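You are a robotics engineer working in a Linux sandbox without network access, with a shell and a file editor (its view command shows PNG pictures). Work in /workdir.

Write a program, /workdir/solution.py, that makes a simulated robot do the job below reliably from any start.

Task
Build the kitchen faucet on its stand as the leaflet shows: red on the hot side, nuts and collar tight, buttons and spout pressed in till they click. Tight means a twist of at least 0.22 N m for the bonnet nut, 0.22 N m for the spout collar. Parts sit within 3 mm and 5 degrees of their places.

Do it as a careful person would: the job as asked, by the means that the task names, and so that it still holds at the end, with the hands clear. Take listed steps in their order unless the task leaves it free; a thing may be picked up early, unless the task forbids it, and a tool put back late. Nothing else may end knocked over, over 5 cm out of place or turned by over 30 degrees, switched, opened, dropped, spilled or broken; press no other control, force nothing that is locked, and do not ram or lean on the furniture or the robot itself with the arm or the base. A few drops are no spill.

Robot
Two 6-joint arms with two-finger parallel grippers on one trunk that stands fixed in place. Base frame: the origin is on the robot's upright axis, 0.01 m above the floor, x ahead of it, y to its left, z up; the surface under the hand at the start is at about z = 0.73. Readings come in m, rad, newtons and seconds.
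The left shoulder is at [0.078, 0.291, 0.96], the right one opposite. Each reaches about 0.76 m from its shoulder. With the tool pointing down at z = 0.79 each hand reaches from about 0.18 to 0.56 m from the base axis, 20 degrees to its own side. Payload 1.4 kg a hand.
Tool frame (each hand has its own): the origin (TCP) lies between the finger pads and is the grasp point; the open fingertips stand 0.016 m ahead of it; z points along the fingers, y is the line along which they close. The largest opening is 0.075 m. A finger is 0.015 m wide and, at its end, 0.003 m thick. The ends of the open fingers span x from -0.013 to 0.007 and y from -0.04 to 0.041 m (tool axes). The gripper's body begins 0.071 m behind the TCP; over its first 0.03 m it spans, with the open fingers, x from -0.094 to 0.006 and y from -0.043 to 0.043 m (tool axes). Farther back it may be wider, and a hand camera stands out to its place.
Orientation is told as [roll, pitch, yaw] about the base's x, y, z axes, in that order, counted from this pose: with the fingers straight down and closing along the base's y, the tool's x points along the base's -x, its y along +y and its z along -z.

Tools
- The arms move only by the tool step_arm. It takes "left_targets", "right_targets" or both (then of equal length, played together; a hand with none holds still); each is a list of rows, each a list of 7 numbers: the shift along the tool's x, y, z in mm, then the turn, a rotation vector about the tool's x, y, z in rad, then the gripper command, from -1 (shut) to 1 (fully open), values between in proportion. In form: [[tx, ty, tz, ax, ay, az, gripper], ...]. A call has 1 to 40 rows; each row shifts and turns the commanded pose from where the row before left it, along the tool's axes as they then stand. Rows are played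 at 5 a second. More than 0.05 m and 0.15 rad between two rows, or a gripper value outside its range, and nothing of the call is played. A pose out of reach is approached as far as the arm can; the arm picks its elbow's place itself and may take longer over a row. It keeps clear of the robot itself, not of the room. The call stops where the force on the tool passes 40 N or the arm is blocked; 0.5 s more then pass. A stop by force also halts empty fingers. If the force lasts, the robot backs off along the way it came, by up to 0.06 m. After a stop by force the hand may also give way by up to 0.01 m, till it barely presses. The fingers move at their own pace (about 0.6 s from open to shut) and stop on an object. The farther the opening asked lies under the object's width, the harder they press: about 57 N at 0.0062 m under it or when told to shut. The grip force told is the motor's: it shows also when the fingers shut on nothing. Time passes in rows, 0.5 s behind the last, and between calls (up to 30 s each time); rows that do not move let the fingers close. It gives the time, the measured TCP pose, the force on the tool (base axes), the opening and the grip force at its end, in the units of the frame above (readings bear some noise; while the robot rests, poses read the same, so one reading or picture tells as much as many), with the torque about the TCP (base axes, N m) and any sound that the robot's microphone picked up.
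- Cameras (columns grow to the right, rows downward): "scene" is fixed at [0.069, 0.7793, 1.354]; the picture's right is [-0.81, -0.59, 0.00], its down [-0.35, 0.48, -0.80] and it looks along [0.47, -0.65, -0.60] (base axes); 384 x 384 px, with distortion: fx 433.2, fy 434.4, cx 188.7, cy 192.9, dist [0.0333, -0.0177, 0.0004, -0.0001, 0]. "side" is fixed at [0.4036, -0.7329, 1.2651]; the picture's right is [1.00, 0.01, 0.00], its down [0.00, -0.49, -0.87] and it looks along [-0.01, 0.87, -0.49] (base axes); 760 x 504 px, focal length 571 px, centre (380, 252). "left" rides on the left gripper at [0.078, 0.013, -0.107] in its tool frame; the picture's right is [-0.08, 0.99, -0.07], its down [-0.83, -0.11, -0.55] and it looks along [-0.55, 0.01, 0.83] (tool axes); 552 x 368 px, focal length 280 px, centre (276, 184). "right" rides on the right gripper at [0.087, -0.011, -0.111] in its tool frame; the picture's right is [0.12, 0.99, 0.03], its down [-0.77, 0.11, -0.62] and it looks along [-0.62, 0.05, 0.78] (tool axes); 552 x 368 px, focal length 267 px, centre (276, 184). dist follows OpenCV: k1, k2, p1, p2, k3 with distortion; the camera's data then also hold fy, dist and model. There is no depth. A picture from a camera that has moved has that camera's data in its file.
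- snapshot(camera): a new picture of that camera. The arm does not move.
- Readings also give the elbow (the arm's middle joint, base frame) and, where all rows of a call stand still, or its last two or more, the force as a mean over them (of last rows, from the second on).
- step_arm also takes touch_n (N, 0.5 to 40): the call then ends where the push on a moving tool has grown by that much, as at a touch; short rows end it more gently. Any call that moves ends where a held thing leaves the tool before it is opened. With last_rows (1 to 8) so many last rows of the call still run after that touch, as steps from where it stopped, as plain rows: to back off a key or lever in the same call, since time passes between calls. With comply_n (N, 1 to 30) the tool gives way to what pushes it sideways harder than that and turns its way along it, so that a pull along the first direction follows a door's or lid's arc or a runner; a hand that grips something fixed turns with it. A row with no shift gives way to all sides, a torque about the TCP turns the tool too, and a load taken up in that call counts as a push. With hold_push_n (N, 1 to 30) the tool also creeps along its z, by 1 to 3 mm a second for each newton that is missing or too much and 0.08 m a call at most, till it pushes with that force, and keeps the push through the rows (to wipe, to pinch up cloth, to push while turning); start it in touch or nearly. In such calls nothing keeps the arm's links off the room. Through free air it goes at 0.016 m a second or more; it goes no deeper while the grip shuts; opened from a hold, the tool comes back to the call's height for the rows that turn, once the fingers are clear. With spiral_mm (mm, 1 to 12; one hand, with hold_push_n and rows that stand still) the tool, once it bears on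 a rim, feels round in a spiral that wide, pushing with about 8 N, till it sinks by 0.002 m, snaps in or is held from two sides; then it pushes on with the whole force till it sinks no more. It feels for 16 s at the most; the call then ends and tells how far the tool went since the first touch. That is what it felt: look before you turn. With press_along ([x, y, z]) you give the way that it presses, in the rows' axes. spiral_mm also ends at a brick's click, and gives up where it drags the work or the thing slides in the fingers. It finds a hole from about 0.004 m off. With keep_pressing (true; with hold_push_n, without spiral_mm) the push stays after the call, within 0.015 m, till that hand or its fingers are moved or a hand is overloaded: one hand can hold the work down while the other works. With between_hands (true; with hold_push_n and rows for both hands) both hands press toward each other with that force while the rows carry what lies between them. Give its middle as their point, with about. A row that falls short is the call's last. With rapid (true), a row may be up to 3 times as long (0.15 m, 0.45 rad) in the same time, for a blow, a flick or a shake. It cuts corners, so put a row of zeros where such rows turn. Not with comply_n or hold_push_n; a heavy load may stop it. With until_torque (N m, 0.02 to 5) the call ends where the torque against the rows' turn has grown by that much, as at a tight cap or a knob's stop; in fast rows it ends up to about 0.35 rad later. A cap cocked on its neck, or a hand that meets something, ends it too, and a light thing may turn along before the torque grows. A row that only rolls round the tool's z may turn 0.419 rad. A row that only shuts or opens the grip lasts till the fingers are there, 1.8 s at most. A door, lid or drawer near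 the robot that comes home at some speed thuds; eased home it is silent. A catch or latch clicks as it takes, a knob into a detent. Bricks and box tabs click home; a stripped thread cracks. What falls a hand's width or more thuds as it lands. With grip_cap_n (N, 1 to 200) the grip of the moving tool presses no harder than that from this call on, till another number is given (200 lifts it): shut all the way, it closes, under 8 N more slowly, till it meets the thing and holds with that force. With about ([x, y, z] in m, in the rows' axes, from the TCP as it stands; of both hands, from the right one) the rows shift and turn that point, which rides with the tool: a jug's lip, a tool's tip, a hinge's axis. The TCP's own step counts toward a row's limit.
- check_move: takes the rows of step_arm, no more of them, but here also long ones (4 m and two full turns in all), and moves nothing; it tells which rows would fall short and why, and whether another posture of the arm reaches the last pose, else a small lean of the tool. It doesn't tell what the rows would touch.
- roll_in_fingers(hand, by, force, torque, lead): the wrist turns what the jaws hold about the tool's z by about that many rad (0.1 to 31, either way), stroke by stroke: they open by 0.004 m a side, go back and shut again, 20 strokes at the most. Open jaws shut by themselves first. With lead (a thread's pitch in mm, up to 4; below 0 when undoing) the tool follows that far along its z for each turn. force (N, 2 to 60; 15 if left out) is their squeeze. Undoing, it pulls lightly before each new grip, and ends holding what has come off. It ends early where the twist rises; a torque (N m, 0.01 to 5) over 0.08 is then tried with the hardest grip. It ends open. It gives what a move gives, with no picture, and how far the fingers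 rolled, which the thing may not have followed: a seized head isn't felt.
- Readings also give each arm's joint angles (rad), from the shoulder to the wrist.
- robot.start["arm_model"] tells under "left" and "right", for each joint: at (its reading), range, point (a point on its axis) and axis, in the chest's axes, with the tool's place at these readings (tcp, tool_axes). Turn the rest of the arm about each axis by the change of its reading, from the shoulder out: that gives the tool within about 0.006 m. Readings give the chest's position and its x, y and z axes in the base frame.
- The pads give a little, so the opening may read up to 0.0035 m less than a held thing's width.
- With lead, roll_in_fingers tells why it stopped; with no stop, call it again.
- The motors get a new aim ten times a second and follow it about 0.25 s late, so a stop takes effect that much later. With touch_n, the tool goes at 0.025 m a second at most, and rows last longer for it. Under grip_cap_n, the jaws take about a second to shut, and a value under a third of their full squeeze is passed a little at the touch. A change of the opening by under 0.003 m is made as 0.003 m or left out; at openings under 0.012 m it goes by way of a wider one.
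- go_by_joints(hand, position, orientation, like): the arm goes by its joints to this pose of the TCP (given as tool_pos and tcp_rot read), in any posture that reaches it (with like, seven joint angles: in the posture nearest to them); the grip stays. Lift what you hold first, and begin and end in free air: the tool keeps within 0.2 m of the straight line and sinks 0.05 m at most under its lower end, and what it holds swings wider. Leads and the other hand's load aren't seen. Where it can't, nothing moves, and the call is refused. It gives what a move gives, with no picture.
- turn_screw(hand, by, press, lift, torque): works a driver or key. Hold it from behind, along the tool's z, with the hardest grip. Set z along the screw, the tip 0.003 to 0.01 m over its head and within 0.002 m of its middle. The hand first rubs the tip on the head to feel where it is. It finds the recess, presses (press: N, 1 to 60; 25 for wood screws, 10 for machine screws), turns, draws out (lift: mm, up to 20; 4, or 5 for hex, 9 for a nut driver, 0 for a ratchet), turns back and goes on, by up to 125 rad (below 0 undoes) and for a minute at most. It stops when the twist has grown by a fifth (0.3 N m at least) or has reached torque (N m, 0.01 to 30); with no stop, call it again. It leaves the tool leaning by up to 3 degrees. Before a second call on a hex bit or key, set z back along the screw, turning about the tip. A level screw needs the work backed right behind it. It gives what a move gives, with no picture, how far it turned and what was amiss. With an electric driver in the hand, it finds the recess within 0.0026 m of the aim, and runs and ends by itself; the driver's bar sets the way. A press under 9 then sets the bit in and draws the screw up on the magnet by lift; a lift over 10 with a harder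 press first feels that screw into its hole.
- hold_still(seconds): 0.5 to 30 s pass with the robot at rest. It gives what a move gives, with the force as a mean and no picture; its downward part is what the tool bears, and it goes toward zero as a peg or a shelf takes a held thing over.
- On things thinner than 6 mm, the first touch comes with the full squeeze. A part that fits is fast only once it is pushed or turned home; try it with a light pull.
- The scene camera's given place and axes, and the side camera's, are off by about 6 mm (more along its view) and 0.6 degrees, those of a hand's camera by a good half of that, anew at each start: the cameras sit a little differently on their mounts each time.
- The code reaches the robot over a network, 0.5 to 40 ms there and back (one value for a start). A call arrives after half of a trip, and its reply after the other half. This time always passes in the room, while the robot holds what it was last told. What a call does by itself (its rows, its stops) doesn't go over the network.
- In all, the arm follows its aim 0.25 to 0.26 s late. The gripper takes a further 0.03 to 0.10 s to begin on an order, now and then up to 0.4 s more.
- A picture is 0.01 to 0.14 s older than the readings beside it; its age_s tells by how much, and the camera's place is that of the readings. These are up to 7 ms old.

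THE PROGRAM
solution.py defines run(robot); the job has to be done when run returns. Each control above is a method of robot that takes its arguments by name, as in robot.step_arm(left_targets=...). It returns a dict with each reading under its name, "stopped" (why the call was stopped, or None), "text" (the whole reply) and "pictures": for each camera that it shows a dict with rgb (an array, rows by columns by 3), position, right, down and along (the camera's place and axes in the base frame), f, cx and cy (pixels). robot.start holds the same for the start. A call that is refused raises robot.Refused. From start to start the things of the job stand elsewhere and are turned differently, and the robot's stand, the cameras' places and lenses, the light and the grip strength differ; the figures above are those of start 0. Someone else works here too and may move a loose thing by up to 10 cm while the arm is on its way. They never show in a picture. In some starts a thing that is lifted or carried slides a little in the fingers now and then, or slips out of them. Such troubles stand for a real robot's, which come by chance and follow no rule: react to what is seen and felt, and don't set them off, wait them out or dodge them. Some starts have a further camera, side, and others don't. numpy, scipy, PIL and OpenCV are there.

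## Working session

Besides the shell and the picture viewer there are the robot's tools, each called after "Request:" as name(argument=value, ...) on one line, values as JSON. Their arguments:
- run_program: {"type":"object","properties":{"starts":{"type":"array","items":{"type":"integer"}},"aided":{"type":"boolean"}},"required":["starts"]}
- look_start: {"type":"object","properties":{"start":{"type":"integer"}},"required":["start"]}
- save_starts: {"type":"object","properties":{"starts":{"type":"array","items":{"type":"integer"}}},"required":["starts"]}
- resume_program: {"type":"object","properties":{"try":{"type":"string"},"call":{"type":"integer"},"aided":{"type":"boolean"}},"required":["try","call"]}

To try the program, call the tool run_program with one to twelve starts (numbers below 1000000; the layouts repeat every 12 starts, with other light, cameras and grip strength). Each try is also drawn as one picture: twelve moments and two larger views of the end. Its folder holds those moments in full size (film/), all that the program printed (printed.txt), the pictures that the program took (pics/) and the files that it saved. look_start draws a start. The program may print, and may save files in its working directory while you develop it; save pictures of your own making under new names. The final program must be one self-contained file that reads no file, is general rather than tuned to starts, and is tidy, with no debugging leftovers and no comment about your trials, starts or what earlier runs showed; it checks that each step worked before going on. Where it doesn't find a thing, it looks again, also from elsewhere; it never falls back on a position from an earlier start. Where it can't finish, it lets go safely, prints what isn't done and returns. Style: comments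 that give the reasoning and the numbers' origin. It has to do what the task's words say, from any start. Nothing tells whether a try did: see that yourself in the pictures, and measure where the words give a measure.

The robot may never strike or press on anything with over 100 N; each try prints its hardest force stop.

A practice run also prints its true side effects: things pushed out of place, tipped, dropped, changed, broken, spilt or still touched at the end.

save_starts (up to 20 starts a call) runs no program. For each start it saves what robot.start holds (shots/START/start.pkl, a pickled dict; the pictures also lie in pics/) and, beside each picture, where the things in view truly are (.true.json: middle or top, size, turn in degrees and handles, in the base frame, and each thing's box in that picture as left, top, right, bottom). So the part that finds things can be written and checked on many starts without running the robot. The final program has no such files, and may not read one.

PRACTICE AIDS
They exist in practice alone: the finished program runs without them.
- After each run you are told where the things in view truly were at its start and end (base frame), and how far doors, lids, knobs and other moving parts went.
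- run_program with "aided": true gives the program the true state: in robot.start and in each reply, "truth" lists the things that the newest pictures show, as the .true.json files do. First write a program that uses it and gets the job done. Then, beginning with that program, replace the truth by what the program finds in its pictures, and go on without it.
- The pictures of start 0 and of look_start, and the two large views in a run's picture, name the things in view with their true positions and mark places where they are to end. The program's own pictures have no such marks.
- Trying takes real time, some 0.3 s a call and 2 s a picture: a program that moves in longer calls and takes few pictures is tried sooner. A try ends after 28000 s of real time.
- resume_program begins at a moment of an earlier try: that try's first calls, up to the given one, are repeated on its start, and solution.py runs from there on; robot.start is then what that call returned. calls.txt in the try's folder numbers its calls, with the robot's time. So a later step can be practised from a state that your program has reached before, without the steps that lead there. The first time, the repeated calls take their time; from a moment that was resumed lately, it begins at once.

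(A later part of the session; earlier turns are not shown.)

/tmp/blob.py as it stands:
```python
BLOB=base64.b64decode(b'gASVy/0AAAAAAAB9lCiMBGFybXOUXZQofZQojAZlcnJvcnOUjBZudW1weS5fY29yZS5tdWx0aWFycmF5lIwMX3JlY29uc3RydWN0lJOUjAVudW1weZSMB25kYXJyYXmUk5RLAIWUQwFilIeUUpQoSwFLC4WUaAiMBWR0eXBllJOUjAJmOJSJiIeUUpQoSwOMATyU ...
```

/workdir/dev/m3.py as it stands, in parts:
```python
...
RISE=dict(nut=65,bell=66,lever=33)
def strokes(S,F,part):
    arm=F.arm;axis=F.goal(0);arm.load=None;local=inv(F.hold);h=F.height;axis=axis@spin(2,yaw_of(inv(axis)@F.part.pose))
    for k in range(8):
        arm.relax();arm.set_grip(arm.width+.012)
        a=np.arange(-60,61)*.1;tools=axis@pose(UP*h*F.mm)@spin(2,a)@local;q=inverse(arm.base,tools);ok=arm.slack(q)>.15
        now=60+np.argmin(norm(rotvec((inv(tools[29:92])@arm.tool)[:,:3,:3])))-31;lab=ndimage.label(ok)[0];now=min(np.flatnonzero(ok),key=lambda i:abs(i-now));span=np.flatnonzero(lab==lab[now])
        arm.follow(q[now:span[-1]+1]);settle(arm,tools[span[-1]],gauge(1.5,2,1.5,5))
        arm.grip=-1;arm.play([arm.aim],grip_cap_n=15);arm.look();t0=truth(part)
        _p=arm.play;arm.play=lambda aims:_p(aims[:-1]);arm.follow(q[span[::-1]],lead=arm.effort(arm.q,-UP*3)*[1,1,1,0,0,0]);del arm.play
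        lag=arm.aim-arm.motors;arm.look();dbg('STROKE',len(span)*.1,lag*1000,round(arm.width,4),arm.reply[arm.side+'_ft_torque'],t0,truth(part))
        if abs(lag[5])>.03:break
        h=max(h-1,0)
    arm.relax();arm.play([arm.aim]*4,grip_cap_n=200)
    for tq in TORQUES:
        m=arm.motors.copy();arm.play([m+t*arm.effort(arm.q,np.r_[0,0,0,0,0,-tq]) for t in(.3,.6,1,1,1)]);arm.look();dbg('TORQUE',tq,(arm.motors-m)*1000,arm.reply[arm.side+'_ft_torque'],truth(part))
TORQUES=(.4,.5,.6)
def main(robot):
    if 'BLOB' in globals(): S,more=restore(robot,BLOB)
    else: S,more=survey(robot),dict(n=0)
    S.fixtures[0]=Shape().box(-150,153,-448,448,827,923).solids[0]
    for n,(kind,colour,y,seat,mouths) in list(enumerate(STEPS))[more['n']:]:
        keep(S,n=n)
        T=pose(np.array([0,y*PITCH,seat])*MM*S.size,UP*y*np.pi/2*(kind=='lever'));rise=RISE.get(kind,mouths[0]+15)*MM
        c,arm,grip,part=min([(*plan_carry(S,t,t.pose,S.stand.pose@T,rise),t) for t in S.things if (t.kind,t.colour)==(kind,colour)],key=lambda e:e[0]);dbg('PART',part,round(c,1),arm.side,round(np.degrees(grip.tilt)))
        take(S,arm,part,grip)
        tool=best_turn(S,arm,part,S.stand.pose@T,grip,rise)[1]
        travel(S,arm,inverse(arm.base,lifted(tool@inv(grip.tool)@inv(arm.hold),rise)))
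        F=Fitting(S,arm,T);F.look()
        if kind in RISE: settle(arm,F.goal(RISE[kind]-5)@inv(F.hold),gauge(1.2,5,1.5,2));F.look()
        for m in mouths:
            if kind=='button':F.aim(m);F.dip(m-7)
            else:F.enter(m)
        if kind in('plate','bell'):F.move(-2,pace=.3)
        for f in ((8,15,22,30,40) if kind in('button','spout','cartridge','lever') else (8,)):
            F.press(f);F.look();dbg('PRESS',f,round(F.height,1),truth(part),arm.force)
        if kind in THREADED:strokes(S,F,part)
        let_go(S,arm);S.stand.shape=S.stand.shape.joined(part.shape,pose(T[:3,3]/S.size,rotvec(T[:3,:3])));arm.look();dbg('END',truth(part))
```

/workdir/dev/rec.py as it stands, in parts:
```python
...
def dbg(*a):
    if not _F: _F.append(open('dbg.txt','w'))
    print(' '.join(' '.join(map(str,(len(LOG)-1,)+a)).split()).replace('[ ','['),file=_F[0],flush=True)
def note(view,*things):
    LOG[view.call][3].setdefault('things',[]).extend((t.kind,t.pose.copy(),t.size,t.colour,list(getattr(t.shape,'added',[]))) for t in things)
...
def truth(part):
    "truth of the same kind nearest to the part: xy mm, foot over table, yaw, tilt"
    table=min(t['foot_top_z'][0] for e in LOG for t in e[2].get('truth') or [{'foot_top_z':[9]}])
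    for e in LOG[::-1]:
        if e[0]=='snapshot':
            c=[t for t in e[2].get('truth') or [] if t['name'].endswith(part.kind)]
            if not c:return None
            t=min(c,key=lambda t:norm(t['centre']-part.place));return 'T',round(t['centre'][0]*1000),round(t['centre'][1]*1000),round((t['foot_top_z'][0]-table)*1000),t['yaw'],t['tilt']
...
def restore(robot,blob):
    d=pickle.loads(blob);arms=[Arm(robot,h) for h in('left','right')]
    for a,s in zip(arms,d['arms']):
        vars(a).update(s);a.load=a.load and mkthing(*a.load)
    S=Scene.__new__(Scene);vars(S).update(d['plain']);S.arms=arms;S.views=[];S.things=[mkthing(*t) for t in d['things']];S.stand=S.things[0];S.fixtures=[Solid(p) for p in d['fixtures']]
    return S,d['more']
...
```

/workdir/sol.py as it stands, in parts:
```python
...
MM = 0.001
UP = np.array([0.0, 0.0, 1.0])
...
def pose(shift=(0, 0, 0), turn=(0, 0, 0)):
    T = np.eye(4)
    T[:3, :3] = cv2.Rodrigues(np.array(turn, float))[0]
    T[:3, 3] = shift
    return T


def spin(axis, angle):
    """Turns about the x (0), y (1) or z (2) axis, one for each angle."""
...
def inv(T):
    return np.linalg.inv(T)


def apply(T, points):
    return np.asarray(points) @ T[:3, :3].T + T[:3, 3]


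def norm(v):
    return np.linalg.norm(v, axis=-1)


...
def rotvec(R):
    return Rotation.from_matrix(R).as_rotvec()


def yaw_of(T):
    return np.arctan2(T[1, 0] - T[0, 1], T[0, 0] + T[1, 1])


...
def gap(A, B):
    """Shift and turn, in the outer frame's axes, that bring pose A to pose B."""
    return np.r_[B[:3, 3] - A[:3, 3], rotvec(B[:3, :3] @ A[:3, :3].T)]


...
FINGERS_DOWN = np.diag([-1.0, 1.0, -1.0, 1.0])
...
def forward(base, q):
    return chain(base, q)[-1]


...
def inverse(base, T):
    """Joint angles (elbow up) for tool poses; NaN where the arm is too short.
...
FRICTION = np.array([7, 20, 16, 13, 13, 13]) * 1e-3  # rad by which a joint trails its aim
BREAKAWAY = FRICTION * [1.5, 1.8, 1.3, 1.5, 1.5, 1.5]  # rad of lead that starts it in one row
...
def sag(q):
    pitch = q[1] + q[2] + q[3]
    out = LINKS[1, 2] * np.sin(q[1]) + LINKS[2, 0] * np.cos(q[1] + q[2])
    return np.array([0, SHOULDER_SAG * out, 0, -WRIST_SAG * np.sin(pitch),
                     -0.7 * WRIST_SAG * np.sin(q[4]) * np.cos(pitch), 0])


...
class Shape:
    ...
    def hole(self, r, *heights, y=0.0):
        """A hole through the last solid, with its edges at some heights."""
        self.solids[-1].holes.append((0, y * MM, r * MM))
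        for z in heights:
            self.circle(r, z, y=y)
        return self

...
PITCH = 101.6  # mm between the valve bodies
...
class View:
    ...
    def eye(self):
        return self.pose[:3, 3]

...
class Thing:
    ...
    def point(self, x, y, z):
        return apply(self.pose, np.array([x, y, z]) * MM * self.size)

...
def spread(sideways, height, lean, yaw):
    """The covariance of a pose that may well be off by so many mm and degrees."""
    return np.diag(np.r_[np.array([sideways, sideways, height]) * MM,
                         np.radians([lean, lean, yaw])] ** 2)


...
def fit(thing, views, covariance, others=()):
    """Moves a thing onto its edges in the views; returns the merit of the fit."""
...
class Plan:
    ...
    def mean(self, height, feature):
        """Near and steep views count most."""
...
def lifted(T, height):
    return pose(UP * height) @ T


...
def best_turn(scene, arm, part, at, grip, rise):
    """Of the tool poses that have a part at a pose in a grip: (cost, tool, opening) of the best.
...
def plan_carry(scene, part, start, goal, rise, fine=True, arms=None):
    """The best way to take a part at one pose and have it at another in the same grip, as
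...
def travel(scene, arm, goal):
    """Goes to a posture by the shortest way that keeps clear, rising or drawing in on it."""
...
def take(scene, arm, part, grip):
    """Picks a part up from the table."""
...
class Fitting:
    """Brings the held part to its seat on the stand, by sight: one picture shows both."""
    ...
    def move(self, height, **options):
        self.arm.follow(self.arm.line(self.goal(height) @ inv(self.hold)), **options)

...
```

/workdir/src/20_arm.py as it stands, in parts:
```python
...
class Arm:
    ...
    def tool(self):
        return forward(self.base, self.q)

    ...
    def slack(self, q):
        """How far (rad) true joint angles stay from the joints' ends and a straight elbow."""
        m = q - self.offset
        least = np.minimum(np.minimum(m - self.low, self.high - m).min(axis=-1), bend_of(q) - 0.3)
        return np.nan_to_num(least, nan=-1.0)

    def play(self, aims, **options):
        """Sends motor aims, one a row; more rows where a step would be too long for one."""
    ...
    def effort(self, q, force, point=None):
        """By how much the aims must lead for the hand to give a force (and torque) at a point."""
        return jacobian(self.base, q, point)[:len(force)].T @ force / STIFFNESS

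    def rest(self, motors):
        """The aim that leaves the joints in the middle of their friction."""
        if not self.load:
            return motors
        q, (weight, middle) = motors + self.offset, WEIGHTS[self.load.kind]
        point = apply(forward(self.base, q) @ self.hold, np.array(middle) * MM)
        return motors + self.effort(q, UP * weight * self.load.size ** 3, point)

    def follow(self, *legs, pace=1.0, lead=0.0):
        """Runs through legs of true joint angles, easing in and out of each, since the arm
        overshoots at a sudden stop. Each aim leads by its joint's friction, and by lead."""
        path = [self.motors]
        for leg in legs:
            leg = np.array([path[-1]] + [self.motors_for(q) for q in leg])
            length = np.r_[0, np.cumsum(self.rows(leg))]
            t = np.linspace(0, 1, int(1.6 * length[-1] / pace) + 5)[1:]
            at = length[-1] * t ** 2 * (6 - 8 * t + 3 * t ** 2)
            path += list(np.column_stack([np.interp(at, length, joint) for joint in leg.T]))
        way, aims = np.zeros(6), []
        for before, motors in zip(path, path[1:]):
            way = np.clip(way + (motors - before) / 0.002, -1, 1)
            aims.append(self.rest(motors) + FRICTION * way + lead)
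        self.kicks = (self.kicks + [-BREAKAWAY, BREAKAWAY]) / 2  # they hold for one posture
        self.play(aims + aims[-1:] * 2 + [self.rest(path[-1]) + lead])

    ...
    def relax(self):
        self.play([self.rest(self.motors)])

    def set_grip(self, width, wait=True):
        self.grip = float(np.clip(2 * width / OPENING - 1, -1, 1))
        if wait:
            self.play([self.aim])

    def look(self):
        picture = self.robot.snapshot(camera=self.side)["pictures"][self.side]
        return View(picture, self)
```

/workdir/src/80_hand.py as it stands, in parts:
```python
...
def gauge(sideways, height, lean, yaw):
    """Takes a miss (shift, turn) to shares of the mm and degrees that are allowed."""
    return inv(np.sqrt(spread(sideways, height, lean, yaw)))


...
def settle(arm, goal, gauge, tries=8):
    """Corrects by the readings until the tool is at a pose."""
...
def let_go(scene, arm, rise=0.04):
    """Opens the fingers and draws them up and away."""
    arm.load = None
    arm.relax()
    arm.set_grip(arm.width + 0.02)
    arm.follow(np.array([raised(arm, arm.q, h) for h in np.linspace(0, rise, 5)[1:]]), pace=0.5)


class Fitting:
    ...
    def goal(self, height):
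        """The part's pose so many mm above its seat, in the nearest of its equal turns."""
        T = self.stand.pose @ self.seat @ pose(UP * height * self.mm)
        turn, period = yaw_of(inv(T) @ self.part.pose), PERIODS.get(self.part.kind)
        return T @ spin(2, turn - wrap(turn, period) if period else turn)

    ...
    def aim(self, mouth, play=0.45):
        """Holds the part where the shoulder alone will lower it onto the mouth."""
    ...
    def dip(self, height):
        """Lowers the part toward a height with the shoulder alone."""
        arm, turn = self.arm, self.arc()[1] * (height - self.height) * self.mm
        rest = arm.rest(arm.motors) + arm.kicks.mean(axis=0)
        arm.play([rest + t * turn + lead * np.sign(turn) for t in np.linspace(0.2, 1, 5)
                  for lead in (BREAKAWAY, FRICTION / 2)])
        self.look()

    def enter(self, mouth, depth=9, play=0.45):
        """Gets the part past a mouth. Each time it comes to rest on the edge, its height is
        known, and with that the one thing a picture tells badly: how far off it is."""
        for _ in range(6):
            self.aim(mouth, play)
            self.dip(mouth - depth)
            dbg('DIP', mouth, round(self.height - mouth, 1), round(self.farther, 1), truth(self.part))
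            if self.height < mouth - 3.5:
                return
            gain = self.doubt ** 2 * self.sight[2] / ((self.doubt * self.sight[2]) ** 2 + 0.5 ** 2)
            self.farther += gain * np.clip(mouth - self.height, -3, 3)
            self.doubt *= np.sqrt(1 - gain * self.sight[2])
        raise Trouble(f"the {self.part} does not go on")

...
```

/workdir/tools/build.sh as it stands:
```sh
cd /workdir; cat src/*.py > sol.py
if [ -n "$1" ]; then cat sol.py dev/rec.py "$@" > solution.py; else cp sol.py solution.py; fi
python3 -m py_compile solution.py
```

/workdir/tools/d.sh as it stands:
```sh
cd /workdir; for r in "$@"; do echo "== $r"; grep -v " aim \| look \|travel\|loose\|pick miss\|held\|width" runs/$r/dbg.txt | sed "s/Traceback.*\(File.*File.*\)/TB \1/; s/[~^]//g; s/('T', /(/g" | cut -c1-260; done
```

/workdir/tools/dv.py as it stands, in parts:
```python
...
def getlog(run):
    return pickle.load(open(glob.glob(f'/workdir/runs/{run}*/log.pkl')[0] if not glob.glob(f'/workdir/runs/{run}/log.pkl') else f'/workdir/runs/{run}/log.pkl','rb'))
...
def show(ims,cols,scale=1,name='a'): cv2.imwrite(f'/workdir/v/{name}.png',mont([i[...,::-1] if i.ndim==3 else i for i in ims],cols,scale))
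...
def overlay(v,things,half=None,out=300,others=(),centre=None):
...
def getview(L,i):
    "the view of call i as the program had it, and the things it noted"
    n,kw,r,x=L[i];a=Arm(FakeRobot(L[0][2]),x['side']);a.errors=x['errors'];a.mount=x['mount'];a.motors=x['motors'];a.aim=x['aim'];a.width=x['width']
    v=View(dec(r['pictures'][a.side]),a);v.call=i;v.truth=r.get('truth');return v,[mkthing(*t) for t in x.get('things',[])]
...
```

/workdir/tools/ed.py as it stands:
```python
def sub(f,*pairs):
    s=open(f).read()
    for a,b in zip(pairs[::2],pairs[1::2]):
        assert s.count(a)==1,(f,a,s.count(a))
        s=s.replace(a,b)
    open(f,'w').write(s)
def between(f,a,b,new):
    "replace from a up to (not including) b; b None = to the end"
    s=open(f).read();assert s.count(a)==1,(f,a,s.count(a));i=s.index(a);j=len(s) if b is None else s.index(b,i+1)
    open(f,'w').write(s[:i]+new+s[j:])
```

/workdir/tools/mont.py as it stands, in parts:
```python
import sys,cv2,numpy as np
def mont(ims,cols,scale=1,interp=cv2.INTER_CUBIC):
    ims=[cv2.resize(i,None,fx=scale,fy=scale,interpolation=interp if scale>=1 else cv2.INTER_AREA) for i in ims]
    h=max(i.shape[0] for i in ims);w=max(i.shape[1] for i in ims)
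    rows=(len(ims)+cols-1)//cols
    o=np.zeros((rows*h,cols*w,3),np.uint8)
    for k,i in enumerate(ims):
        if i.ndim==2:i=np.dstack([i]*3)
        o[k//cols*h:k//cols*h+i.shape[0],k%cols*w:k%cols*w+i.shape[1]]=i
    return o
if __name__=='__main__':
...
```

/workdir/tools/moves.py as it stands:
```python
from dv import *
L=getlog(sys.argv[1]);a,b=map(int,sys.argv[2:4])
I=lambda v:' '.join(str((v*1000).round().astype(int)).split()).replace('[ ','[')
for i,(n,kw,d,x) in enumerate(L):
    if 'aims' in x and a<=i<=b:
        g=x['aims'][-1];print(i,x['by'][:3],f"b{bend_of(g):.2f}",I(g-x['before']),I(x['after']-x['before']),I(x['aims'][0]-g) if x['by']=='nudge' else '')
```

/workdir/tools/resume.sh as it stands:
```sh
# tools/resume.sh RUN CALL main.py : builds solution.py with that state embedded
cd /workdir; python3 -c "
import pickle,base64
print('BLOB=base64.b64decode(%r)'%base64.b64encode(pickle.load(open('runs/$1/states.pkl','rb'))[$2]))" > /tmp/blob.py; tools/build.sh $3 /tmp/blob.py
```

View /workdir/v/a.png

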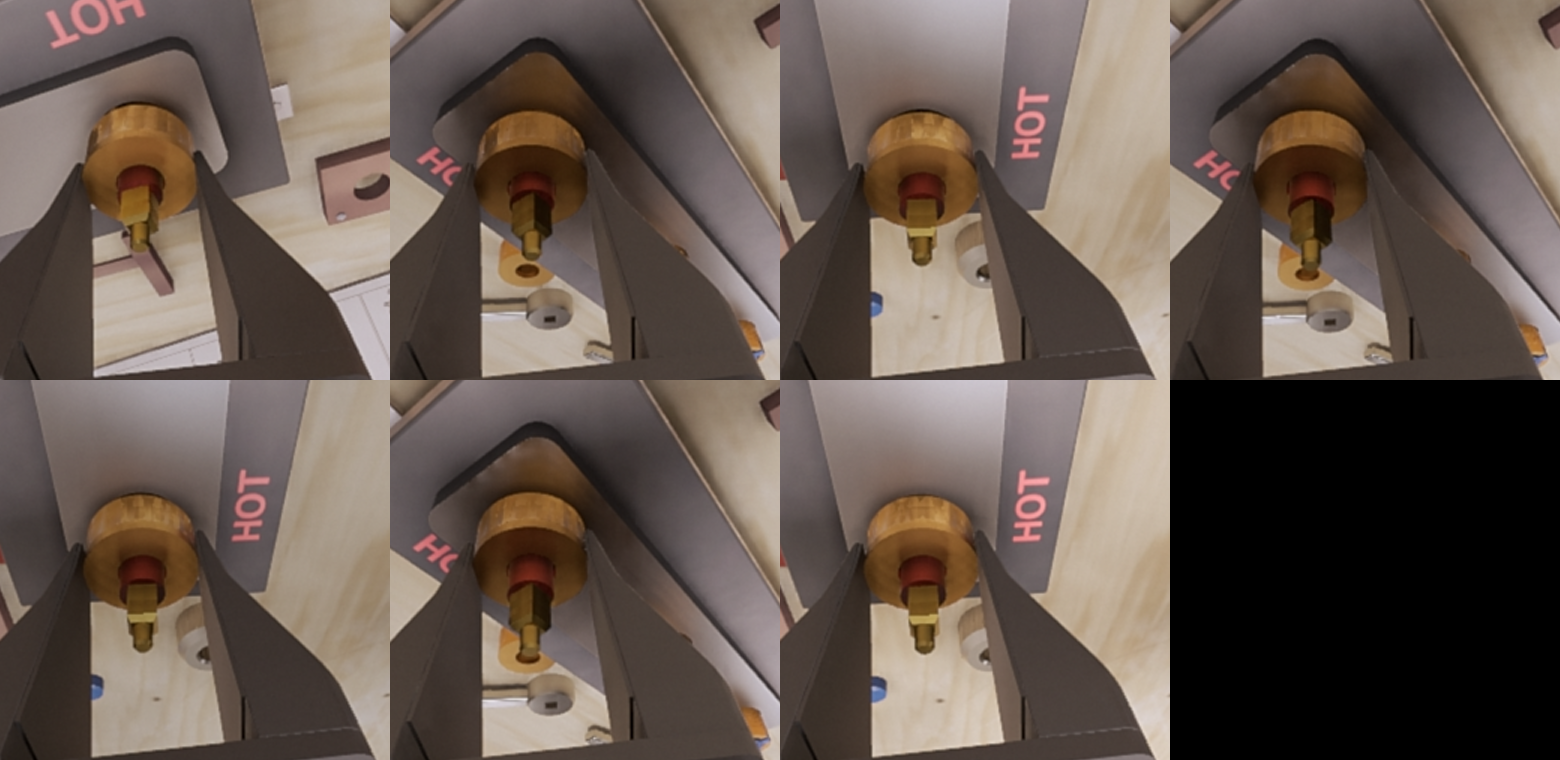

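```bash
cd /workdir && cat > /tmp/a.py <<'E'
from dv import *
L=getlog('016_start0')
v,_=getview(L,125);a=v.arm
x=L[126][3]
print(len(x['aims']))
for m in (x['before'],x['aims'][27],x['aims'][29],x['after']):
    T=forward(a.base,m+a.offset+sag(m));print(m*57.3,T[:3,3]*1000,apply(T,[.0015,0,.012])*1000,np.degrees(rotvec(T[:3,:3]@FINGERS_DOWN[:3,:3])))
for i in (66,72,75,114,117,125):
    v,T=getview(L,i);print(i,apply(v.tool,[.0015,0,.016])*1000,[ (t.kind,t.place*1000) for t in T])
print([t for t in L[125][2]['truth'] if 'nut' in t['name']])
E
./py /tmp/a.py; ls runs/016_start0; ls runs/016_start0/film
```

```text
48
[ -5.4  39.3  -0.7 -33.5   6.3 108.8] [472.  237.9 820.8] [471.8 238.2 808.7] [  8.1  -5.5 101.7]
[ -9.4  39.6  -0.6 -37.9 -11.1 -68.2] [460.9 243.  818.4] [460.4 242.5 806.3] [ -8.4  -5.7 -78.8]
[ -9.5  39.5  -0.5 -36.5 -11.5 -78.1] [461.5 242.9 818.3] [461.  242.4 806.3] [ -9.3  -5.5 -88.6]
[ -7.7  40.4  -2.2 -37.7  -4.6 -43.8] [454.7 265.2 822. ] [454.  265.7 809.9] [ -2.4  -2.2 -52.8]
66 [470.6 242.8 810.9] [('nut', array([470.8, 243.1, 800.9])), ('stand', array([484.5, 141.5, 737.2]))]
72 [472.3 238.9 810.7] []
75 [472.3 246.3 809.7] []
114 [470.9 238.2 804.6] []
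117 [471.7 245.7 803.6] []
125 [471.4 237.7 804.7] []
[{'name': 'bonnet nut', 'centre': [0.463, 0.243, 0.798], 'size': [0.038, 0.038, 0.018], 'yaw': 125.0, 'tilt': 0, 'foot_top_z': [0.789, 0.807]}, {'name': 'bonnet nut', 'centre': [0.386, 0.131, 0.739], 'size': [0.038, 0.038, 0.018], 'yaw': -21.0, 'tilt': 0, 'foot_top_z': [0.73, 0.748]}]
calls.txt
dbg.txt
film
film.png
log.pkl
pics
printed.txt
solution.py
states.pkl
00_232s.png
01_245s.png
02_277s.png
03_294s.png
04_328s.png
05_345s.png
06_383s.png
07_404s.png
08_456s.png
09_486s.png
10_544s.png
11_559s.png
```

```bash
cd /workdir && ./py tools/moves.py 016_start0 14 66 | cut -c1-120; grep -n " look \| aim " runs/016_start0/dbg.txt | cut -d: -f2 | grep look | head -30
```

```text
15 nud b1.22 [0 13 -1 -14 -8 2] [0 14 0 -14 -7 1] [0 35 0 -20 -20 19]
17 fol b1.27 [-3 39 41 -69 5 2] [-2 42 45 -68 2 0] 
19 nud b1.27 [0 -1 -1 -13 0 16] [4 0 -1 -12 -2 14] [0 0 0 -20 0 20]
21 nud b1.27 [0 -1 -1 -3 0 1] [0 0 0 0 2 0] [0 0 0 -20 0 0]
23 dip b1.27 [0 43 -1 -2 0 1] [-2 31 0 1 2 0] 
25 nud b1.27 [0 -1 -1 -19 0 4] [0 0 0 -15 0 6] [0 0 0 -21 0 20]
27 nud b1.27 [0 -1 -1 -4 0 2] [-2 0 0 0 0 1] [0 0 0 -22 0 19]
29 nud b1.27 [0 -1 -1 -6 0 0] [0 0 0 0 0 0] [0 0 0 -23 0 0]
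31 nud b1.27 [0 -1 -1 -7 0 0] [2 0 0 0 0 0] [0 0 0 -25 0 0]
33 nud b1.27 [0 -1 -1 -8 0 0] [0 0 0 0 0 0] [0 0 0 -26 0 0]
35 dip b1.27 [0 41 -1 -8 0 0] [0 6 -6 5 0 0] 
37 dip b1.26 [0 41 -1 -8 0 0] [0 5 -8 9 0 0] 
39 nud b1.25 [0 -10 -1 2 0 0] [-2 -2 1 8 1 0] [0 -36 0 27 0 0]
41 nud b1.26 [0 -13 -1 -7 0 0] [0 -2 0 -2 -1 0] [0 -38 0 0 0 0]
43 nud b1.26 [0 -15 -1 -3 0 0] [0 -5 0 6 1 0] [0 -40 0 28 0 0]
45 nud b1.26 [0 -11 -1 -8 0 0] [0 -7 0 -4 0 0] [0 -41 0 0 0 0]
47 nud b1.26 [0 -2 -1 -6 0 -2] [0 5 0 2 0 -5] [0 40 0 27 0 -20]
49 nud b1.26 [0 -6 -1 -8 0 4] [0 0 0 0 0 4] [0 0 0 0 0 19]
51 nud b1.26 [0 -8 -1 -8 0 6] [0 -1 0 -2 0 7] [0 -40 0 0 0 18]
53 nud b1.26 [0 -6 -1 -5 0 -4] [0 1 0 2 0 -4] [0 0 0 27 0 -18]
55 nud b1.26 [0 -6 -1 -8 0 -2] [0 0 0 0 0 -3] [0 0 0 0 0 -18]
57 nud b1.26 [0 -6 -1 -8 0 1] [2 0 -1 0 0 3] [0 0 0 0 0 17]
59 nud b1.25 [0 -6 -1 -8 0 -3] [0 0 0 0 0 -3] [0 0 0 0 0 -17]
61 nud b1.25 [0 -6 -1 -8 0 1] [0 0 0 0 -1 0] [0 0 0 0 0 17]
63 dip b1.25 [0 37 -1 -8 0 1] [0 28 1 -10 1 0] 
65 pre b1.28 [0 38 22 -7 1 0] [0 4 7 -14 0 0] 
14 look 0.60 0.57 h 65.1 [1.7 -1.8] [0 12 0]
16 look 0.60 0.57 h 59.3 [-0.4 -0.2] [5 12 0]
18 look 0.69 0.59 h 32.5 [1.9 -1. ] [-1 -4 0]
20 look 0.69 0.58 h 32.8 [-1. 0.1] [0 5 0]
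22 look 0.69 0.58 h 32.8 [-1.2 0.1] [0 4 0]
24 look 0.69 0.59 h 20.1 [3.1 -0.6] [-4 -19 0]
26 look 0.66 0.60 h 19.9 [-0.9 0.1] [0 -4 0]
28 look 0.64 0.60 h 19.9 [-0.9 0.2] [0 -4 0]
30 look 0.66 0.59 h 19.9 [-0.9 0.1] [0 -5 0]
32 look 0.67 0.60 h 20.0 [-1. 0.1] [0 -4 0]
34 look 0.66 0.60 h 19.8 [-1.1 -0.1] [0 -4 0]
36 look 0.65 0.59 h 19.7 [-1. -0.1] [-1 -7 0]
38 look 0.65 0.58 h 16.9 [-3. 0.3] [-2 -14 0]
40 look 0.67 0.59 h 16.6 [-0.7 0. ] [-3 -24 0]
42 look 0.67 0.60 h 16.9 [-1.4 0.2] [-4 -20 0]
44 look 0.68 0.59 h 18.9 [-1.1 0.2] [-3 -19 0]
46 look 0.70 0.59 h 22.1 [-2.8 0.5] [-1 -9 0]
48 look 0.65 0.59 h 19.8 [-1.6 0.1] [-4 -15 0]
50 look 0.64 0.59 h 19.7 [-1.6 -0. ] [-1 -15 0]
52 look 0.64 0.60 h 20.1 [-2.2 0.5] [0 -12 0]
54 look 0.65 0.60 h 20.2 [-1.5 0.3] [-3 -15 0]
56 look 0.65 0.59 h 20.1 [-1.6 0.2] [-2 -15 0]
58 look 0.64 0.60 h 20.2 [-1.6 0.4] [-2 -15 0]
60 look 0.64 0.60 h 20.2 [-1.6 0.2] [-2 -14 0]
62 look 0.64 0.60 h 20.2 [-1.6 0.2] [-2 -14 0]
64 look 0.69 0.60 h 9.4 [-0.5 -0.1] [-9 -22 0]
66 look 0.66 0.60 h 6.3 [-1. -0.3] [-5 -4 0]
```

```bash
cd /workdir
PYTHONPATH=tools python3 - <<'E'
from ed import *
f='src/80_hand.py'
sub(f,"    def enter(self, mouth, depth=9, play=0.45):","    def enter(self, mouth, depth=9, play=0.45):")
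open(f,'a').write('''
    def sight_fitted(self):
        """Looks at the part on its seat's axis, where its height is all that is open."""
        view = self.arm.look()
        self.stand.pose = self.scene.stand.pose
        self.part.pose = self.goal(self.level)
        fit(self.stand, [view], spread(1.5, 0.8, 0.2, 0.2), [self.part])
        self.part.pose = self.goal(self.level)
        merit = fit(self.part, [view], spread(0.3, 2, 0.3, 3), [self.stand])
        self.level = self.height
        note(view, self.part, self.stand); dbg(f'  fitted {merit:.2f} h {self.level:.1f}', gap(self.part.pose, self.goal(self.level))[:2] * 1000, truth(self.part))
        return merit

    def stroke(self, grip):
        """Takes the part anew and turns it clockwise as far as the wrist goes. True if it
        resists: turning on would roll the fingers off it."""
        arm = self.arm
        arm.relax()
        arm.set_grip(grip.width + 0.012)

        def tools():
            axis = self.stand.pose @ self.seat @ pose(UP * self.level * self.mm)
            return axis @ spin(2, np.arange(-31, 32) * 0.1 + arm.q[0] - yaw_of(axis)) @ grip.tool

        q = inverse(arm.base, tools())
        runs = ndimage.label(arm.slack(q) > 0.15)[0]
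        now = np.nanargmin(np.where(runs, norm(q - arm.q), np.nan))
        first, last = np.flatnonzero(runs == runs[now])[[0, -1]]
        arm.follow(q[now:last + 1])
        self.sight_fitted()
        settle(arm, tools()[last], gauge(1.2, 2, 1.5, 5))
        arm.grip = -1
        arm.play([arm.aim], grip_cap_n=15)
        try:
            arm.follow(inverse(arm.base, tools()[first:last + 1][::-1]), until_torque=0.2,
                       lead=arm.effort(arm.q, -UP * 3) * [1, 1, 1, 0, 0, 0])
        except Trouble as stop:
            dbg('STOP', stop, arm.width, gap(self.part.pose, arm.tool @ inv(grip.tool)) * 1000)
            return True
        return False
''')
sub('src/20_arm.py','def follow(self, *legs, pace=1.0, lead=0.0):','def follow(self, *legs, pace=1.0, lead=0.0, **options):','[self.rest(path[-1]) + lead])','[self.rest(path[-1]) + lead], **options)')
f='dev/m3.py'
between(f,'STEPS=','RISE=','''STEPS=(('plate',None,0,42,[29.5]),('cartridge','red',1,48,[23]),('cartridge','blue',-1,48,[23]),('nut',None,1,58.5,[28,16]),('nut',None,-1,58.5,[28,16]),('collar',None,0,54,[17]),
 ('bell',None,1,54,[17,5]),('bell',None,-1,54,[17,5]),('lever',None,1,88,[12]),('lever',None,-1,88,[12]),('button','red',1,103.5,[5]),('button','blue',-1,103.5,[5]),('spout',None,0,53,[27,18]))
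''')
between(f,'def strokes','def main','''def strokes(S,F,part,grip):
    arm=F.arm;arm.load=None;F.level=F.height
    for k in range(10):
        if F.stroke(grip):break
    arm.set_grip(grip.width+.012);F.sight_fitted();settle(arm,F.part.pose@spin(2,yaw_of(inv(F.part.pose)@arm.tool@inv(grip.tool)))@grip.tool,gauge(1.2,2,1.5,5))
    arm.grip=-1;arm.play([arm.aim],grip_cap_n=200)
    for tq in TORQUES:
        m=arm.motors.copy();arm.play([m+t*arm.effort(arm.q,np.r_[0,0,0,0,0,-tq]) for t in(.3,.6,1,1,1)]);arm.look();dbg('TORQUE',tq,(arm.motors-m)*1000,arm.reply[arm.side+'_ft_torque'],truth(part))
TORQUES=(.45,.6,.8)
''')
sub(f,'strokes(S,F,part)\n','strokes(S,F,part,grip)\n',"            if kind=='button':F.aim(m);F.dip(m-7)","            if m<6:F.aim(m);F.dip(m-9);dbg('DIP',F.height,truth(part))",
"let_go(S,arm);","F.level=0;let_go(S,arm);F.sight_fitted();","arm.look();dbg('END',truth(part))","")
E
tools/resume.sh 015_start0 68 dev/m3.py
```

```text
(no output)
```

Request:
resume_program(try="015_start0", call=182, aided=true)

```text
start 0: the program ran to its end; ended at 426 s after 101 calls; force stops 0; side effects: fct nut0 is still touched; picture: runs/017_start0/film.png
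truly, at the start (base frame, m): deck plate middle [0.591, 0.14, 0.748], turned -79.0 degrees; hot cartridge middle [0.318, 0.411, 0.761], turned 73.0 degrees; trim bell middle [0.548, -0.078, 0.747], turned -118.0 degrees; faucet lever middle [0.342, 0.079, 0.738], turned 149.0 degrees; cold cartridge middle [0.525, 0.473, 0.761], turned -48.0 degrees; trim bell middle [0.397, -0.263, 0.747], turned 13.0 degrees; faucet lever middle [0.37, -0.053, 0.738], turned 108.0 degrees; bonnet nut middle [0.229, 0.372, 0.739], turned -168.0 degrees; hot button middle [0.532, 0.294, 0.736], turned -15.0 degrees; bonnet nut middle [0.386, 0.131, 0.739], turned -21.0 degrees; cold button middle [0.486, 0.432, 0.736], turned -110.0 degrees; spout collar middle [0.408, 0.36, 0.743], turned -81.0 degrees; gooseneck spout middle [0.637, -0.205, 0.821], turned -173.0 degrees
truly, at the end (base frame, m): deck plate middle [0.476, 0.141, 0.778], turned -83.0 degrees; hot cartridge middle [0.463, 0.242, 0.809], turned 97.0 degrees; trim bell middle [0.548, -0.078, 0.747], turned -118.0 degrees; faucet lever middle [0.342, 0.079, 0.738], turned 149.0 degrees; cold cartridge middle [0.489, 0.042, 0.808], turned -82.0 degrees; trim bell middle [0.397, -0.263, 0.747], turned 13.0 degrees; faucet lever middle [0.37, -0.053, 0.738], turned 108.0 degrees; bonnet nut middle [0.465, 0.242, 0.813], turned 121.0 degrees; hot button middle [0.532, 0.294, 0.736], turned -15.0 degrees; bonnet nut middle [0.386, 0.131, 0.739], turned -21.0 degrees; cold button middle [0.486, 0.432, 0.736], turned -110.0 degrees; spout collar middle [0.408, 0.36, 0.743], turned -81.0 degrees; gooseneck spout middle [0.637, -0.205, 0.821], turned -173.0 degrees; leaflet middle [0.789, 0.292, 0.859], turned -74.0 degrees
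e(f"the {self.part} does not go on")
<run_path>.Trouble: the nut does not go on
```

```bash
cd /workdir && grep "look\|DIP" runs/017_start0/dbg.txt | cut -c1-90 | sed 's/look //' | paste - - | head -30; ./py tools/moves.py 017_start0 22 50 | cut -c1-120
```

```text
13 0.61 0.58 h 64.1 [1.1 -2.9] [1 9 0]	15 0.57 0.59 h 58.5 [-0.3 0.1] [1 8 0]
17 0.67 0.58 h 33.9 [1.2 -0.3] [-4 6 0]	19 0.69 0.58 h 29.9 [-0.1 0.1] [-4 5 0]
21 0.70 0.59 h 30.0 [-0.3 -0.1] [-5 6 0]	23 0.70 0.59 h 30.0 [-0.3 -0.1] [-4 6 0]
25 0.67 0.58 h 31.1 [-0.7 0. ] [-3 9 0]	27 0.67 0.61 h 20.8 [2.7 -0.7] [-6 -16 0]
27 DIP 28 -7.2 0.0 ('T', 462, 242, 78, 109.0, 2)	29 0.70 0.59 h 20.8 [-0.6 0.3] [-4 -2 0]
31 0.71 0.59 h 20.7 [-0.9 -0.1] [-3 -2 0]	33 0.70 0.58 h 20.8 [-0.8 0.1] [-4 -2 0]
35 0.71 0.59 h 20.8 [-0.8 0.1] [-5 0 0]	37 0.71 0.59 h 20.7 [-0.8 0. ] [-4 0 0]
39 0.70 0.58 h 20.7 [-0.8 0.1] [-4 0 0]	41 0.71 0.58 h 20.6 [-0.9 -0. ] [-3 -1 0]
43 0.72 0.59 h 20.7 [-0.9 -0.2] [-3 -2 0]	45 0.71 0.59 h 20.7 [-0.9 -0.2] [-4 -1 0]
47 0.72 0.59 h 20.7 [-1. -0.3] [-4 -1 0]	49 0.72 0.59 h 20.6 [-1.1 -0.4] [-4 -1 0]
51 0.72 0.59 h 20.7 [-1.2 -0.4] [-6 -1 0]	53 0.63 0.59 h 16.3 [-0.8 -0.2] [-11 -13 0]
53 DIP 16 0.3 0.0 ('T', 465, 242, 73, 111.0, 2)	55 0.68 0.60 h 18.5 [-1.1 0.2] [-9 -8 0]
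57 0.66 0.60 h 15.8 [-0.1 0.1] [-10 -19 0]	57 DIP 16 -0.2 0.4 ('T', 464, 242, 73, 112.0, 2)
59 0.65 0.60 h 18.5 [-1.1 -0. ] [-11 -10 0]	61 0.64 0.59 h 16.1 [-0.9 -0.3] [-10 -16 0]
61 DIP 16 0.1 0.2 ('T', 465, 242, 73, 112.0, 2)	63 0.71 0.59 h 21.1 [-0.8 0.2] [-8 -9 0]
65 0.71 0.59 h 21.0 [-0.9 -0.2] [-6 -11 0]	67 0.71 0.59 h 21.2 [-0.9 0. ] [-9 -9 0]
69 0.72 0.59 h 20.9 [-1.1 -0.2] [-7 -9 0]	71 0.72 0.60 h 21.1 [-1.2 -0.1] [-7 -9 0]
73 0.71 0.59 h 21.2 [-1.2 -0.1] [-7 -10 0]	75 0.71 0.59 h 21.1 [-1.3 -0.3] [-6 -9 0]
77 0.70 0.59 h 21.1 [-1.5 -0.4] [-7 -9 0]	79 0.71 0.59 h 21.0 [-1.5 -0.3] [-7 -9 0]
81 0.70 0.59 h 21.1 [-1.6 -0.6] [-5 -10 0]	83 0.71 0.59 h 21.2 [-1.6 -0.5] [-4 -10 0]
85 0.71 0.58 h 21.2 [-1.6 -0.6] [-3 -9 0]	87 0.63 0.59 h 16.2 [-1.7 -0.7] [-4 -16 0]
87 DIP 16 0.2 0.3 ('T', 466, 243, 73, 118.0, 2)	89 0.64 0.59 h 17.5 [-1.9 -0.8] [-3 -15 0]
91 0.72 0.59 h 21.6 [-1.5 -0.4] [0 -12 0]	93 0.71 0.57 h 19.8 [-1.9 -0.4] [0 -5 0]
95 0.71 0.58 h 19.7 [-1.7 -0. ] [3 -5 0]	97 0.63 0.58 h 16.2 [-1.6 -0.2] [1 -11 0]
97 DIP 16 0.2 0.3 ('T', 466, 242, 73, 120.0, 2)	99 0.71 0.58 h 19.8 [-1.6 0.3] [4 -5 0]
101 0.62 0.59 h 16.2 [-1.5 0.2] [2 -9 0]	101 DIP 16 0.2 0.4 ('T', 465, 242, 73, 121.0, 2)
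22 nud b1.28 [0 -11 -1 -1 0 4] [2 0 0 0 0 0] [0 -35 0 0 0 18]
24 nud b1.28 [0 -14 -1 -1 0 6] [-2 -2 0 0 0 2] [0 -37 0 0 0 20]
26 dip b1.28 [0 32 -1 -1 0 3] [-1 26 0 2 0 0] 
28 nud b1.28 [0 -8 -1 -17 0 9] [0 -2 0 -14 0 10] [0 0 0 -20 0 21]
30 nud b1.28 [0 -8 -1 -6 0 -3] [0 2 0 0 0 -7] [0 0 0 -21 0 -20]
32 nud b1.28 [0 -8 -1 -7 0 6] [1 0 0 0 0 2] [0 0 0 -23 0 19]
34 nud b1.28 [0 -8 -1 -9 0 3] [0 -2 0 -2 0 0] [0 0 0 -25 0 0]
36 nud b1.28 [0 -8 -1 -9 0 5] [0 0 0 0 0 2] [0 0 0 -25 0 19]
38 nud b1.28 [0 -8 -1 -11 0 5] [0 0 0 0 0 2] [0 0 0 -27 0 19]
40 nud b1.28 [0 -8 -1 -13 0 3] [-1 0 0 0 0 0] [0 0 0 -29 0 0]
42 nud b1.28 [0 -8 -1 -14 0 7] [0 0 0 0 2 3] [0 0 0 -30 0 19]
44 nud b1.28 [0 -8 -1 -16 0 9] [0 0 0 0 2 5] [0 0 0 -32 0 19]
46 nud b1.28 [0 -8 -1 -17 0 9] [0 0 0 0 1 4] [0 0 0 -34 0 20]
48 nud b1.28 [0 -8 -1 -19 0 12] [1 0 0 0 0 7] [0 0 0 -35 0 20]
50 nud b1.28 [0 -8 -1 -20 0 15] [0 0 0 -1 2 10] [0 0 0 -37 0 21]
```

```bash
cd /workdir && cat > /tmp/a.py <<'E'
from dv import *
L=getlog('017_start0');ims=[]
for i in (19,25,27,29,31,51,53,55,57,59,61,63,85,87,95,97):
    v,T=getview(L,i);t=[t for t in v.truth if 'nut' in t['name'] and t['centre'][2]>.78][0];c=[t for t in v.truth if 'hot cart' in t['name']]
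    print(i,'tip',apply(v.tool,[.0015,0,.016])*1000,'part',T[0].place*1000,'axis',T[1].point(0,PITCH,71)*1000,t['centre'],c and c[0]['centre'][:2],(v.arm.aim-v.arm.motors)[1:4]*1000,v.arm.motors[1:4]*1000)
    if i in(27,51,53,57):ims.append(overlay(v,T,half=70,out=390))
show(ims,4)
E
./py /tmp/a.py
```

```text
19 tip [472.2 243.  829.3] part [472.  243.3 823.8] axis [471.7 243.4 806.4] [0.465, 0.242, 0.826] [0.463, 0.242] [-9.3 -0.9  1.5] [ 648.   -50.8 -743.8]
25 tip [472.6 242.4 830.8] part [472.4 242.7 825.3] axis [471.5 242.7 806.8] [0.465, 0.242, 0.828] [0.463, 0.242] [-11.5  -0.9  -0.7] [ 644.   -50.8 -743.8]
27 tip [468.7 242.8 821. ] part [468.5 243.  815.2] axis [471.1 242.3 807. ] [0.462, 0.242, 0.817] [0.463, 0.242] [ 6.1 -0.9 -2.6] [ 670.   -50.8 -741.8]
29 tip [472.4 242.  821.4] part [472.4 242.2 815.7] axis [471.7 242.5 807.4] [0.465, 0.241, 0.817] [0.463, 0.242] [-6.4 -0.9 -3.3] [ 668.   -50.8 -755.8]
31 tip [472.  242.4 820.5] part [472.  242.6 814.8] axis [471.1 242.6 806.7] [0.465, 0.242, 0.817] [0.463, 0.242] [-10.4  -0.9  -5.8] [ 670.   -50.8 -755.8]
51 tip [472.7 242.5 821.3] part [472.7 242.7 815.7] axis [471.5 242.3 807.5] [0.465, 0.242, 0.817] [0.463, 0.242] [ -8.4  -0.9 -18.8] [ 668.   -50.8 -758.8]
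53 tip [472.3 242.9 816.5] part [472.1 243.1 810.7] axis [471.3 242.9 806.9] [0.465, 0.242, 0.813] [0.463, 0.242] [ 22.2  -0.9 -13.8] [ 682.   -50.8 -762.8]
55 tip [471.9 242.6 818.9] part [471.9 242.7 813. ] axis [471.  242.8 806.8] [0.465, 0.242, 0.815] [0.463, 0.242] [-10.9  -0.9 -19.6] [ 674.   -50.8 -758.8]
57 tip [471.3 244.4 816.5] part [471.2 244.5 810.6] axis [471.3 244.5 807. ] [0.464, 0.242, 0.813] [0.463, 0.242] [ 21.7  -0.9 -18.3] [ 682.   -50.8 -758.8]
59 tip [472.6 243.7 818.9] part [472.6 243.8 813. ] axis [471.6 243.7 806.8] [0.465, 0.242, 0.815] [0.463, 0.242] [-13.1  -0.9 -16.4] [ 674.   -50.8 -760.8]
61 tip [472.3 243.9 816.5] part [472.1 244.1 810.7] axis [471.3 243.8 807. ] [0.465, 0.242, 0.813] [0.463, 0.242] [ 20.6  -0.9 -16.4] [ 682.   -50.8 -762.8]
63 tip [472.  243.4 821.4] part [471.9 243.6 815.7] axis [471.2 243.7 806.9] [0.465, 0.242, 0.818] [0.463, 0.242] [ -7.4  -0.9 -22.5] [ 668.   -50.8 -755.8]
85 tip [473.2 244.7 821.3] part [472.8 244.9 815.7] axis [471.3 244.2 806.9] [0.466, 0.242, 0.818] [0.463, 0.242] [ -9.5  -0.9 -28.9] [ 668.   -50.8 -758.8]
87 tip [473.2 244.6 816.5] part [473.  244.7 810.7] axis [471.5 244.  806.8] [0.466, 0.243, 0.813] [0.463, 0.242] [ 22.3  -0.9 -22.9] [ 682.   -50.8 -764.8]
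95 tip [472.7 242.9 820. ] part [472.6 242.9 814.2] axis [471.  242.8 806.7] [0.466, 0.242, 0.817] [0.463, 0.242] [ -8.3  -0.9 -25.1] [ 665.   -39.8 -769.8]
97 tip [472.5 243.4 816.7] part [472.3 243.4 810.9] axis [470.9 243.2 807. ] [0.466, 0.242, 0.813] [0.463, 0.242] [ 23.7  -0.9 -22.1] [ 675.   -39.8 -772.8]
```

View /workdir/v/a.png

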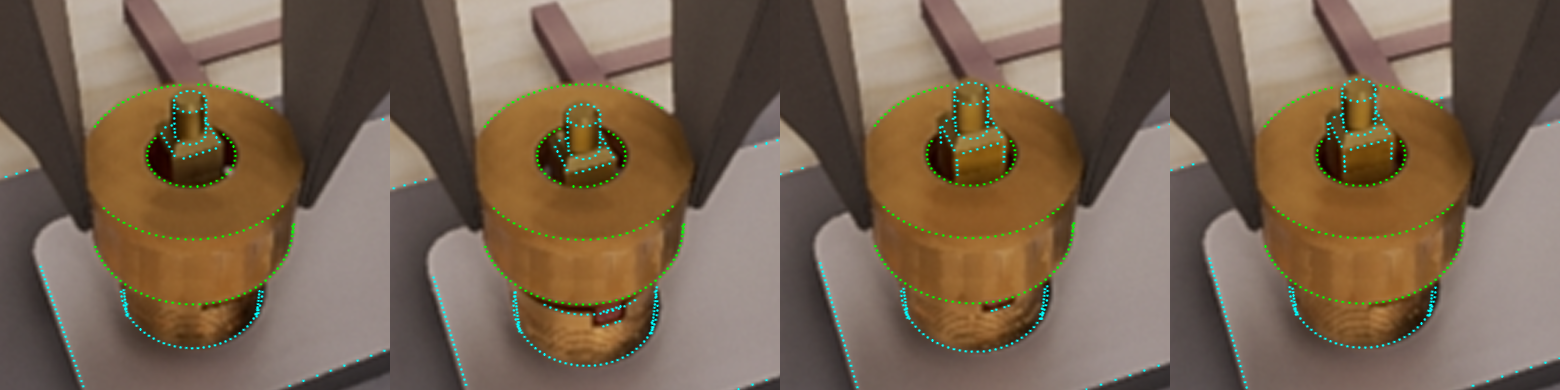

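```bash
cd /workdir
cat > dev/m5.py <<'E'
def main(robot):
    S,more=restore(robot,BLOB)
    T=pose(np.array([0,50,54])*MM*S.size);rise=.06
    c,arm,grip,part=min([(*plan_carry(S,t,t.pose,S.stand.pose@T,rise),t) for t in S.things if t.kind=='nut'],key=lambda e:e[0])
    take(S,arm,part,grip)
    tool=best_turn(S,arm,part,S.stand.pose@T,grip,rise)[1]
    travel(S,arm,inverse(arm.base,lifted(tool@inv(grip.tool)@inv(arm.hold),rise)))
    F=Fitting(S,arm,T);F.look();F.move(5);F.look();F.dip(-8)
    m0=arm.motors.copy();base=arm.rest(m0)+arm.effort(arm.q,-UP*3,part.place)+FRICTION*np.eye(6)[1]
    dbg('q',arm.q*57.3,np.degrees(grip.tilt),(base-m0)*1000)
    for A in (10,25,40,55,70,90):
        out=[]
        for j in (3,4):
            for s in (1,-1,-1,1):
                m=arm.motors.copy();arm.play([base+s*np.eye(6)[j]*(BREAKAWAY[j]+A*MM),base]);out.append(round((arm.motors-m)[j]*1000))
        dbg('PULSE',A,out,(arm.motors-m0)*1000)
        if np.abs(out).mean()>14:break
    for A in (25,40,55):
        m=arm.motors.copy();rows=[]
        for k in range(10):
            d=np.r_[0,0,0,np.cos(k*2.4),np.sin(k*2.4),0];p=d*A*MM+BREAKAWAY*np.clip(d*3,-1,1);rows+=[base+p,base,base-p,base]
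        arm.play(rows);dbg('STAR',A,(arm.motors-m)*1000,(arm.motors-m0)*1000)
E
tools/resume.sh 015_start0 68 dev/m5.py
```

```text
(no output)
```

Request:
resume_program(try="015_start0", call=182, aided=true)

```text
start 0: the program ran to its end; ended at 330 s after 6 calls; force stops 0; side effects: none; picture: runs/018_start0/film.png
truly, at the start (base frame, m): deck plate middle [0.591, 0.14, 0.748], turned -79.0 degrees; hot cartridge middle [0.318, 0.411, 0.761], turned 73.0 degrees; trim bell middle [0.548, -0.078, 0.747], turned -118.0 degrees; faucet lever middle [0.342, 0.079, 0.738], turned 149.0 degrees; cold cartridge middle [0.525, 0.473, 0.761], turned -48.0 degrees; trim bell middle [0.397, -0.263, 0.747], turned 13.0 degrees; faucet lever middle [0.37, -0.053, 0.738], turned 108.0 degrees; bonnet nut middle [0.229, 0.372, 0.739], turned -168.0 degrees; hot button middle [0.532, 0.294, 0.736], turned -15.0 degrees; bonnet nut middle [0.386, 0.131, 0.739], turned -21.0 degrees; cold button middle [0.486, 0.432, 0.736], turned -110.0 degrees; spout collar middle [0.408, 0.36, 0.743], turned -81.0 degrees; gooseneck spout middle [0.637, -0.205, 0.821], turned -173.0 degrees
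truly, at the end (base frame, m): deck plate middle [0.476, 0.141, 0.778], turned -83.0 degrees; hot cartridge middle [0.463, 0.242, 0.809], turned 97.0 degrees; trim bell middle [0.548, -0.078, 0.747], turned -118.0 degrees; faucet lever middle [0.342, 0.079, 0.738], turned 149.0 degrees; cold cartridge middle [0.489, 0.042, 0.808], turned -82.0 degrees; trim bell middle [0.397, -0.263, 0.747], turned 13.0 degrees; faucet lever middle [0.37, -0.053, 0.738], turned 108.0 degrees; bonnet nut middle [0.229, 0.372, 0.739], turned -168.0 degrees; hot button middle [0.532, 0.294, 0.736], turned -15.0 degrees; bonnet nut middle [0.386, 0.131, 0.739], turned -21.0 degrees; cold button middle [0.486, 0.432, 0.736], turned -110.0 degrees; spout collar middle [0.408, 0.36, 0.743], turned -81.0 degrees; gooseneck spout middle [0.637, -0.205, 0.821], turned -173.0 degrees
 f"the {self.side} arm fell short")
<run_path>.Trouble: the left arm fell short
```

```bash
cd /workdir && tools/d.sh $(ls runs | tail -1)
```

```text
== 018_start0
6 >> step_arm ["left hand out of reach, approached as far as the arm can: row 2 (row 2: the arm would meet the robot's body; short by 0.007 m and 0.017 rad)"]
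6 TB File "solution.py", line 1696, in _play2 try: _play(self,aims,**k)  File "solution.py", line 250, in play raise Trouble(reply["stopped"] or f"the {self.side} arm fell short") <run_path>.Trouble: the left arm fell short
6 real s 13
```

```bash
cd /workdir && sed -i 's/^    S,more=restore(robot,BLOB)$/    S,more=restore(robot,BLOB);S.fixtures[0]=Shape().box(-150,153,-448,448,827,923).solids[0]/' dev/m5.py && tools/resume.sh 015_start0 68 dev/m5.py
```

```text
(no output)
```

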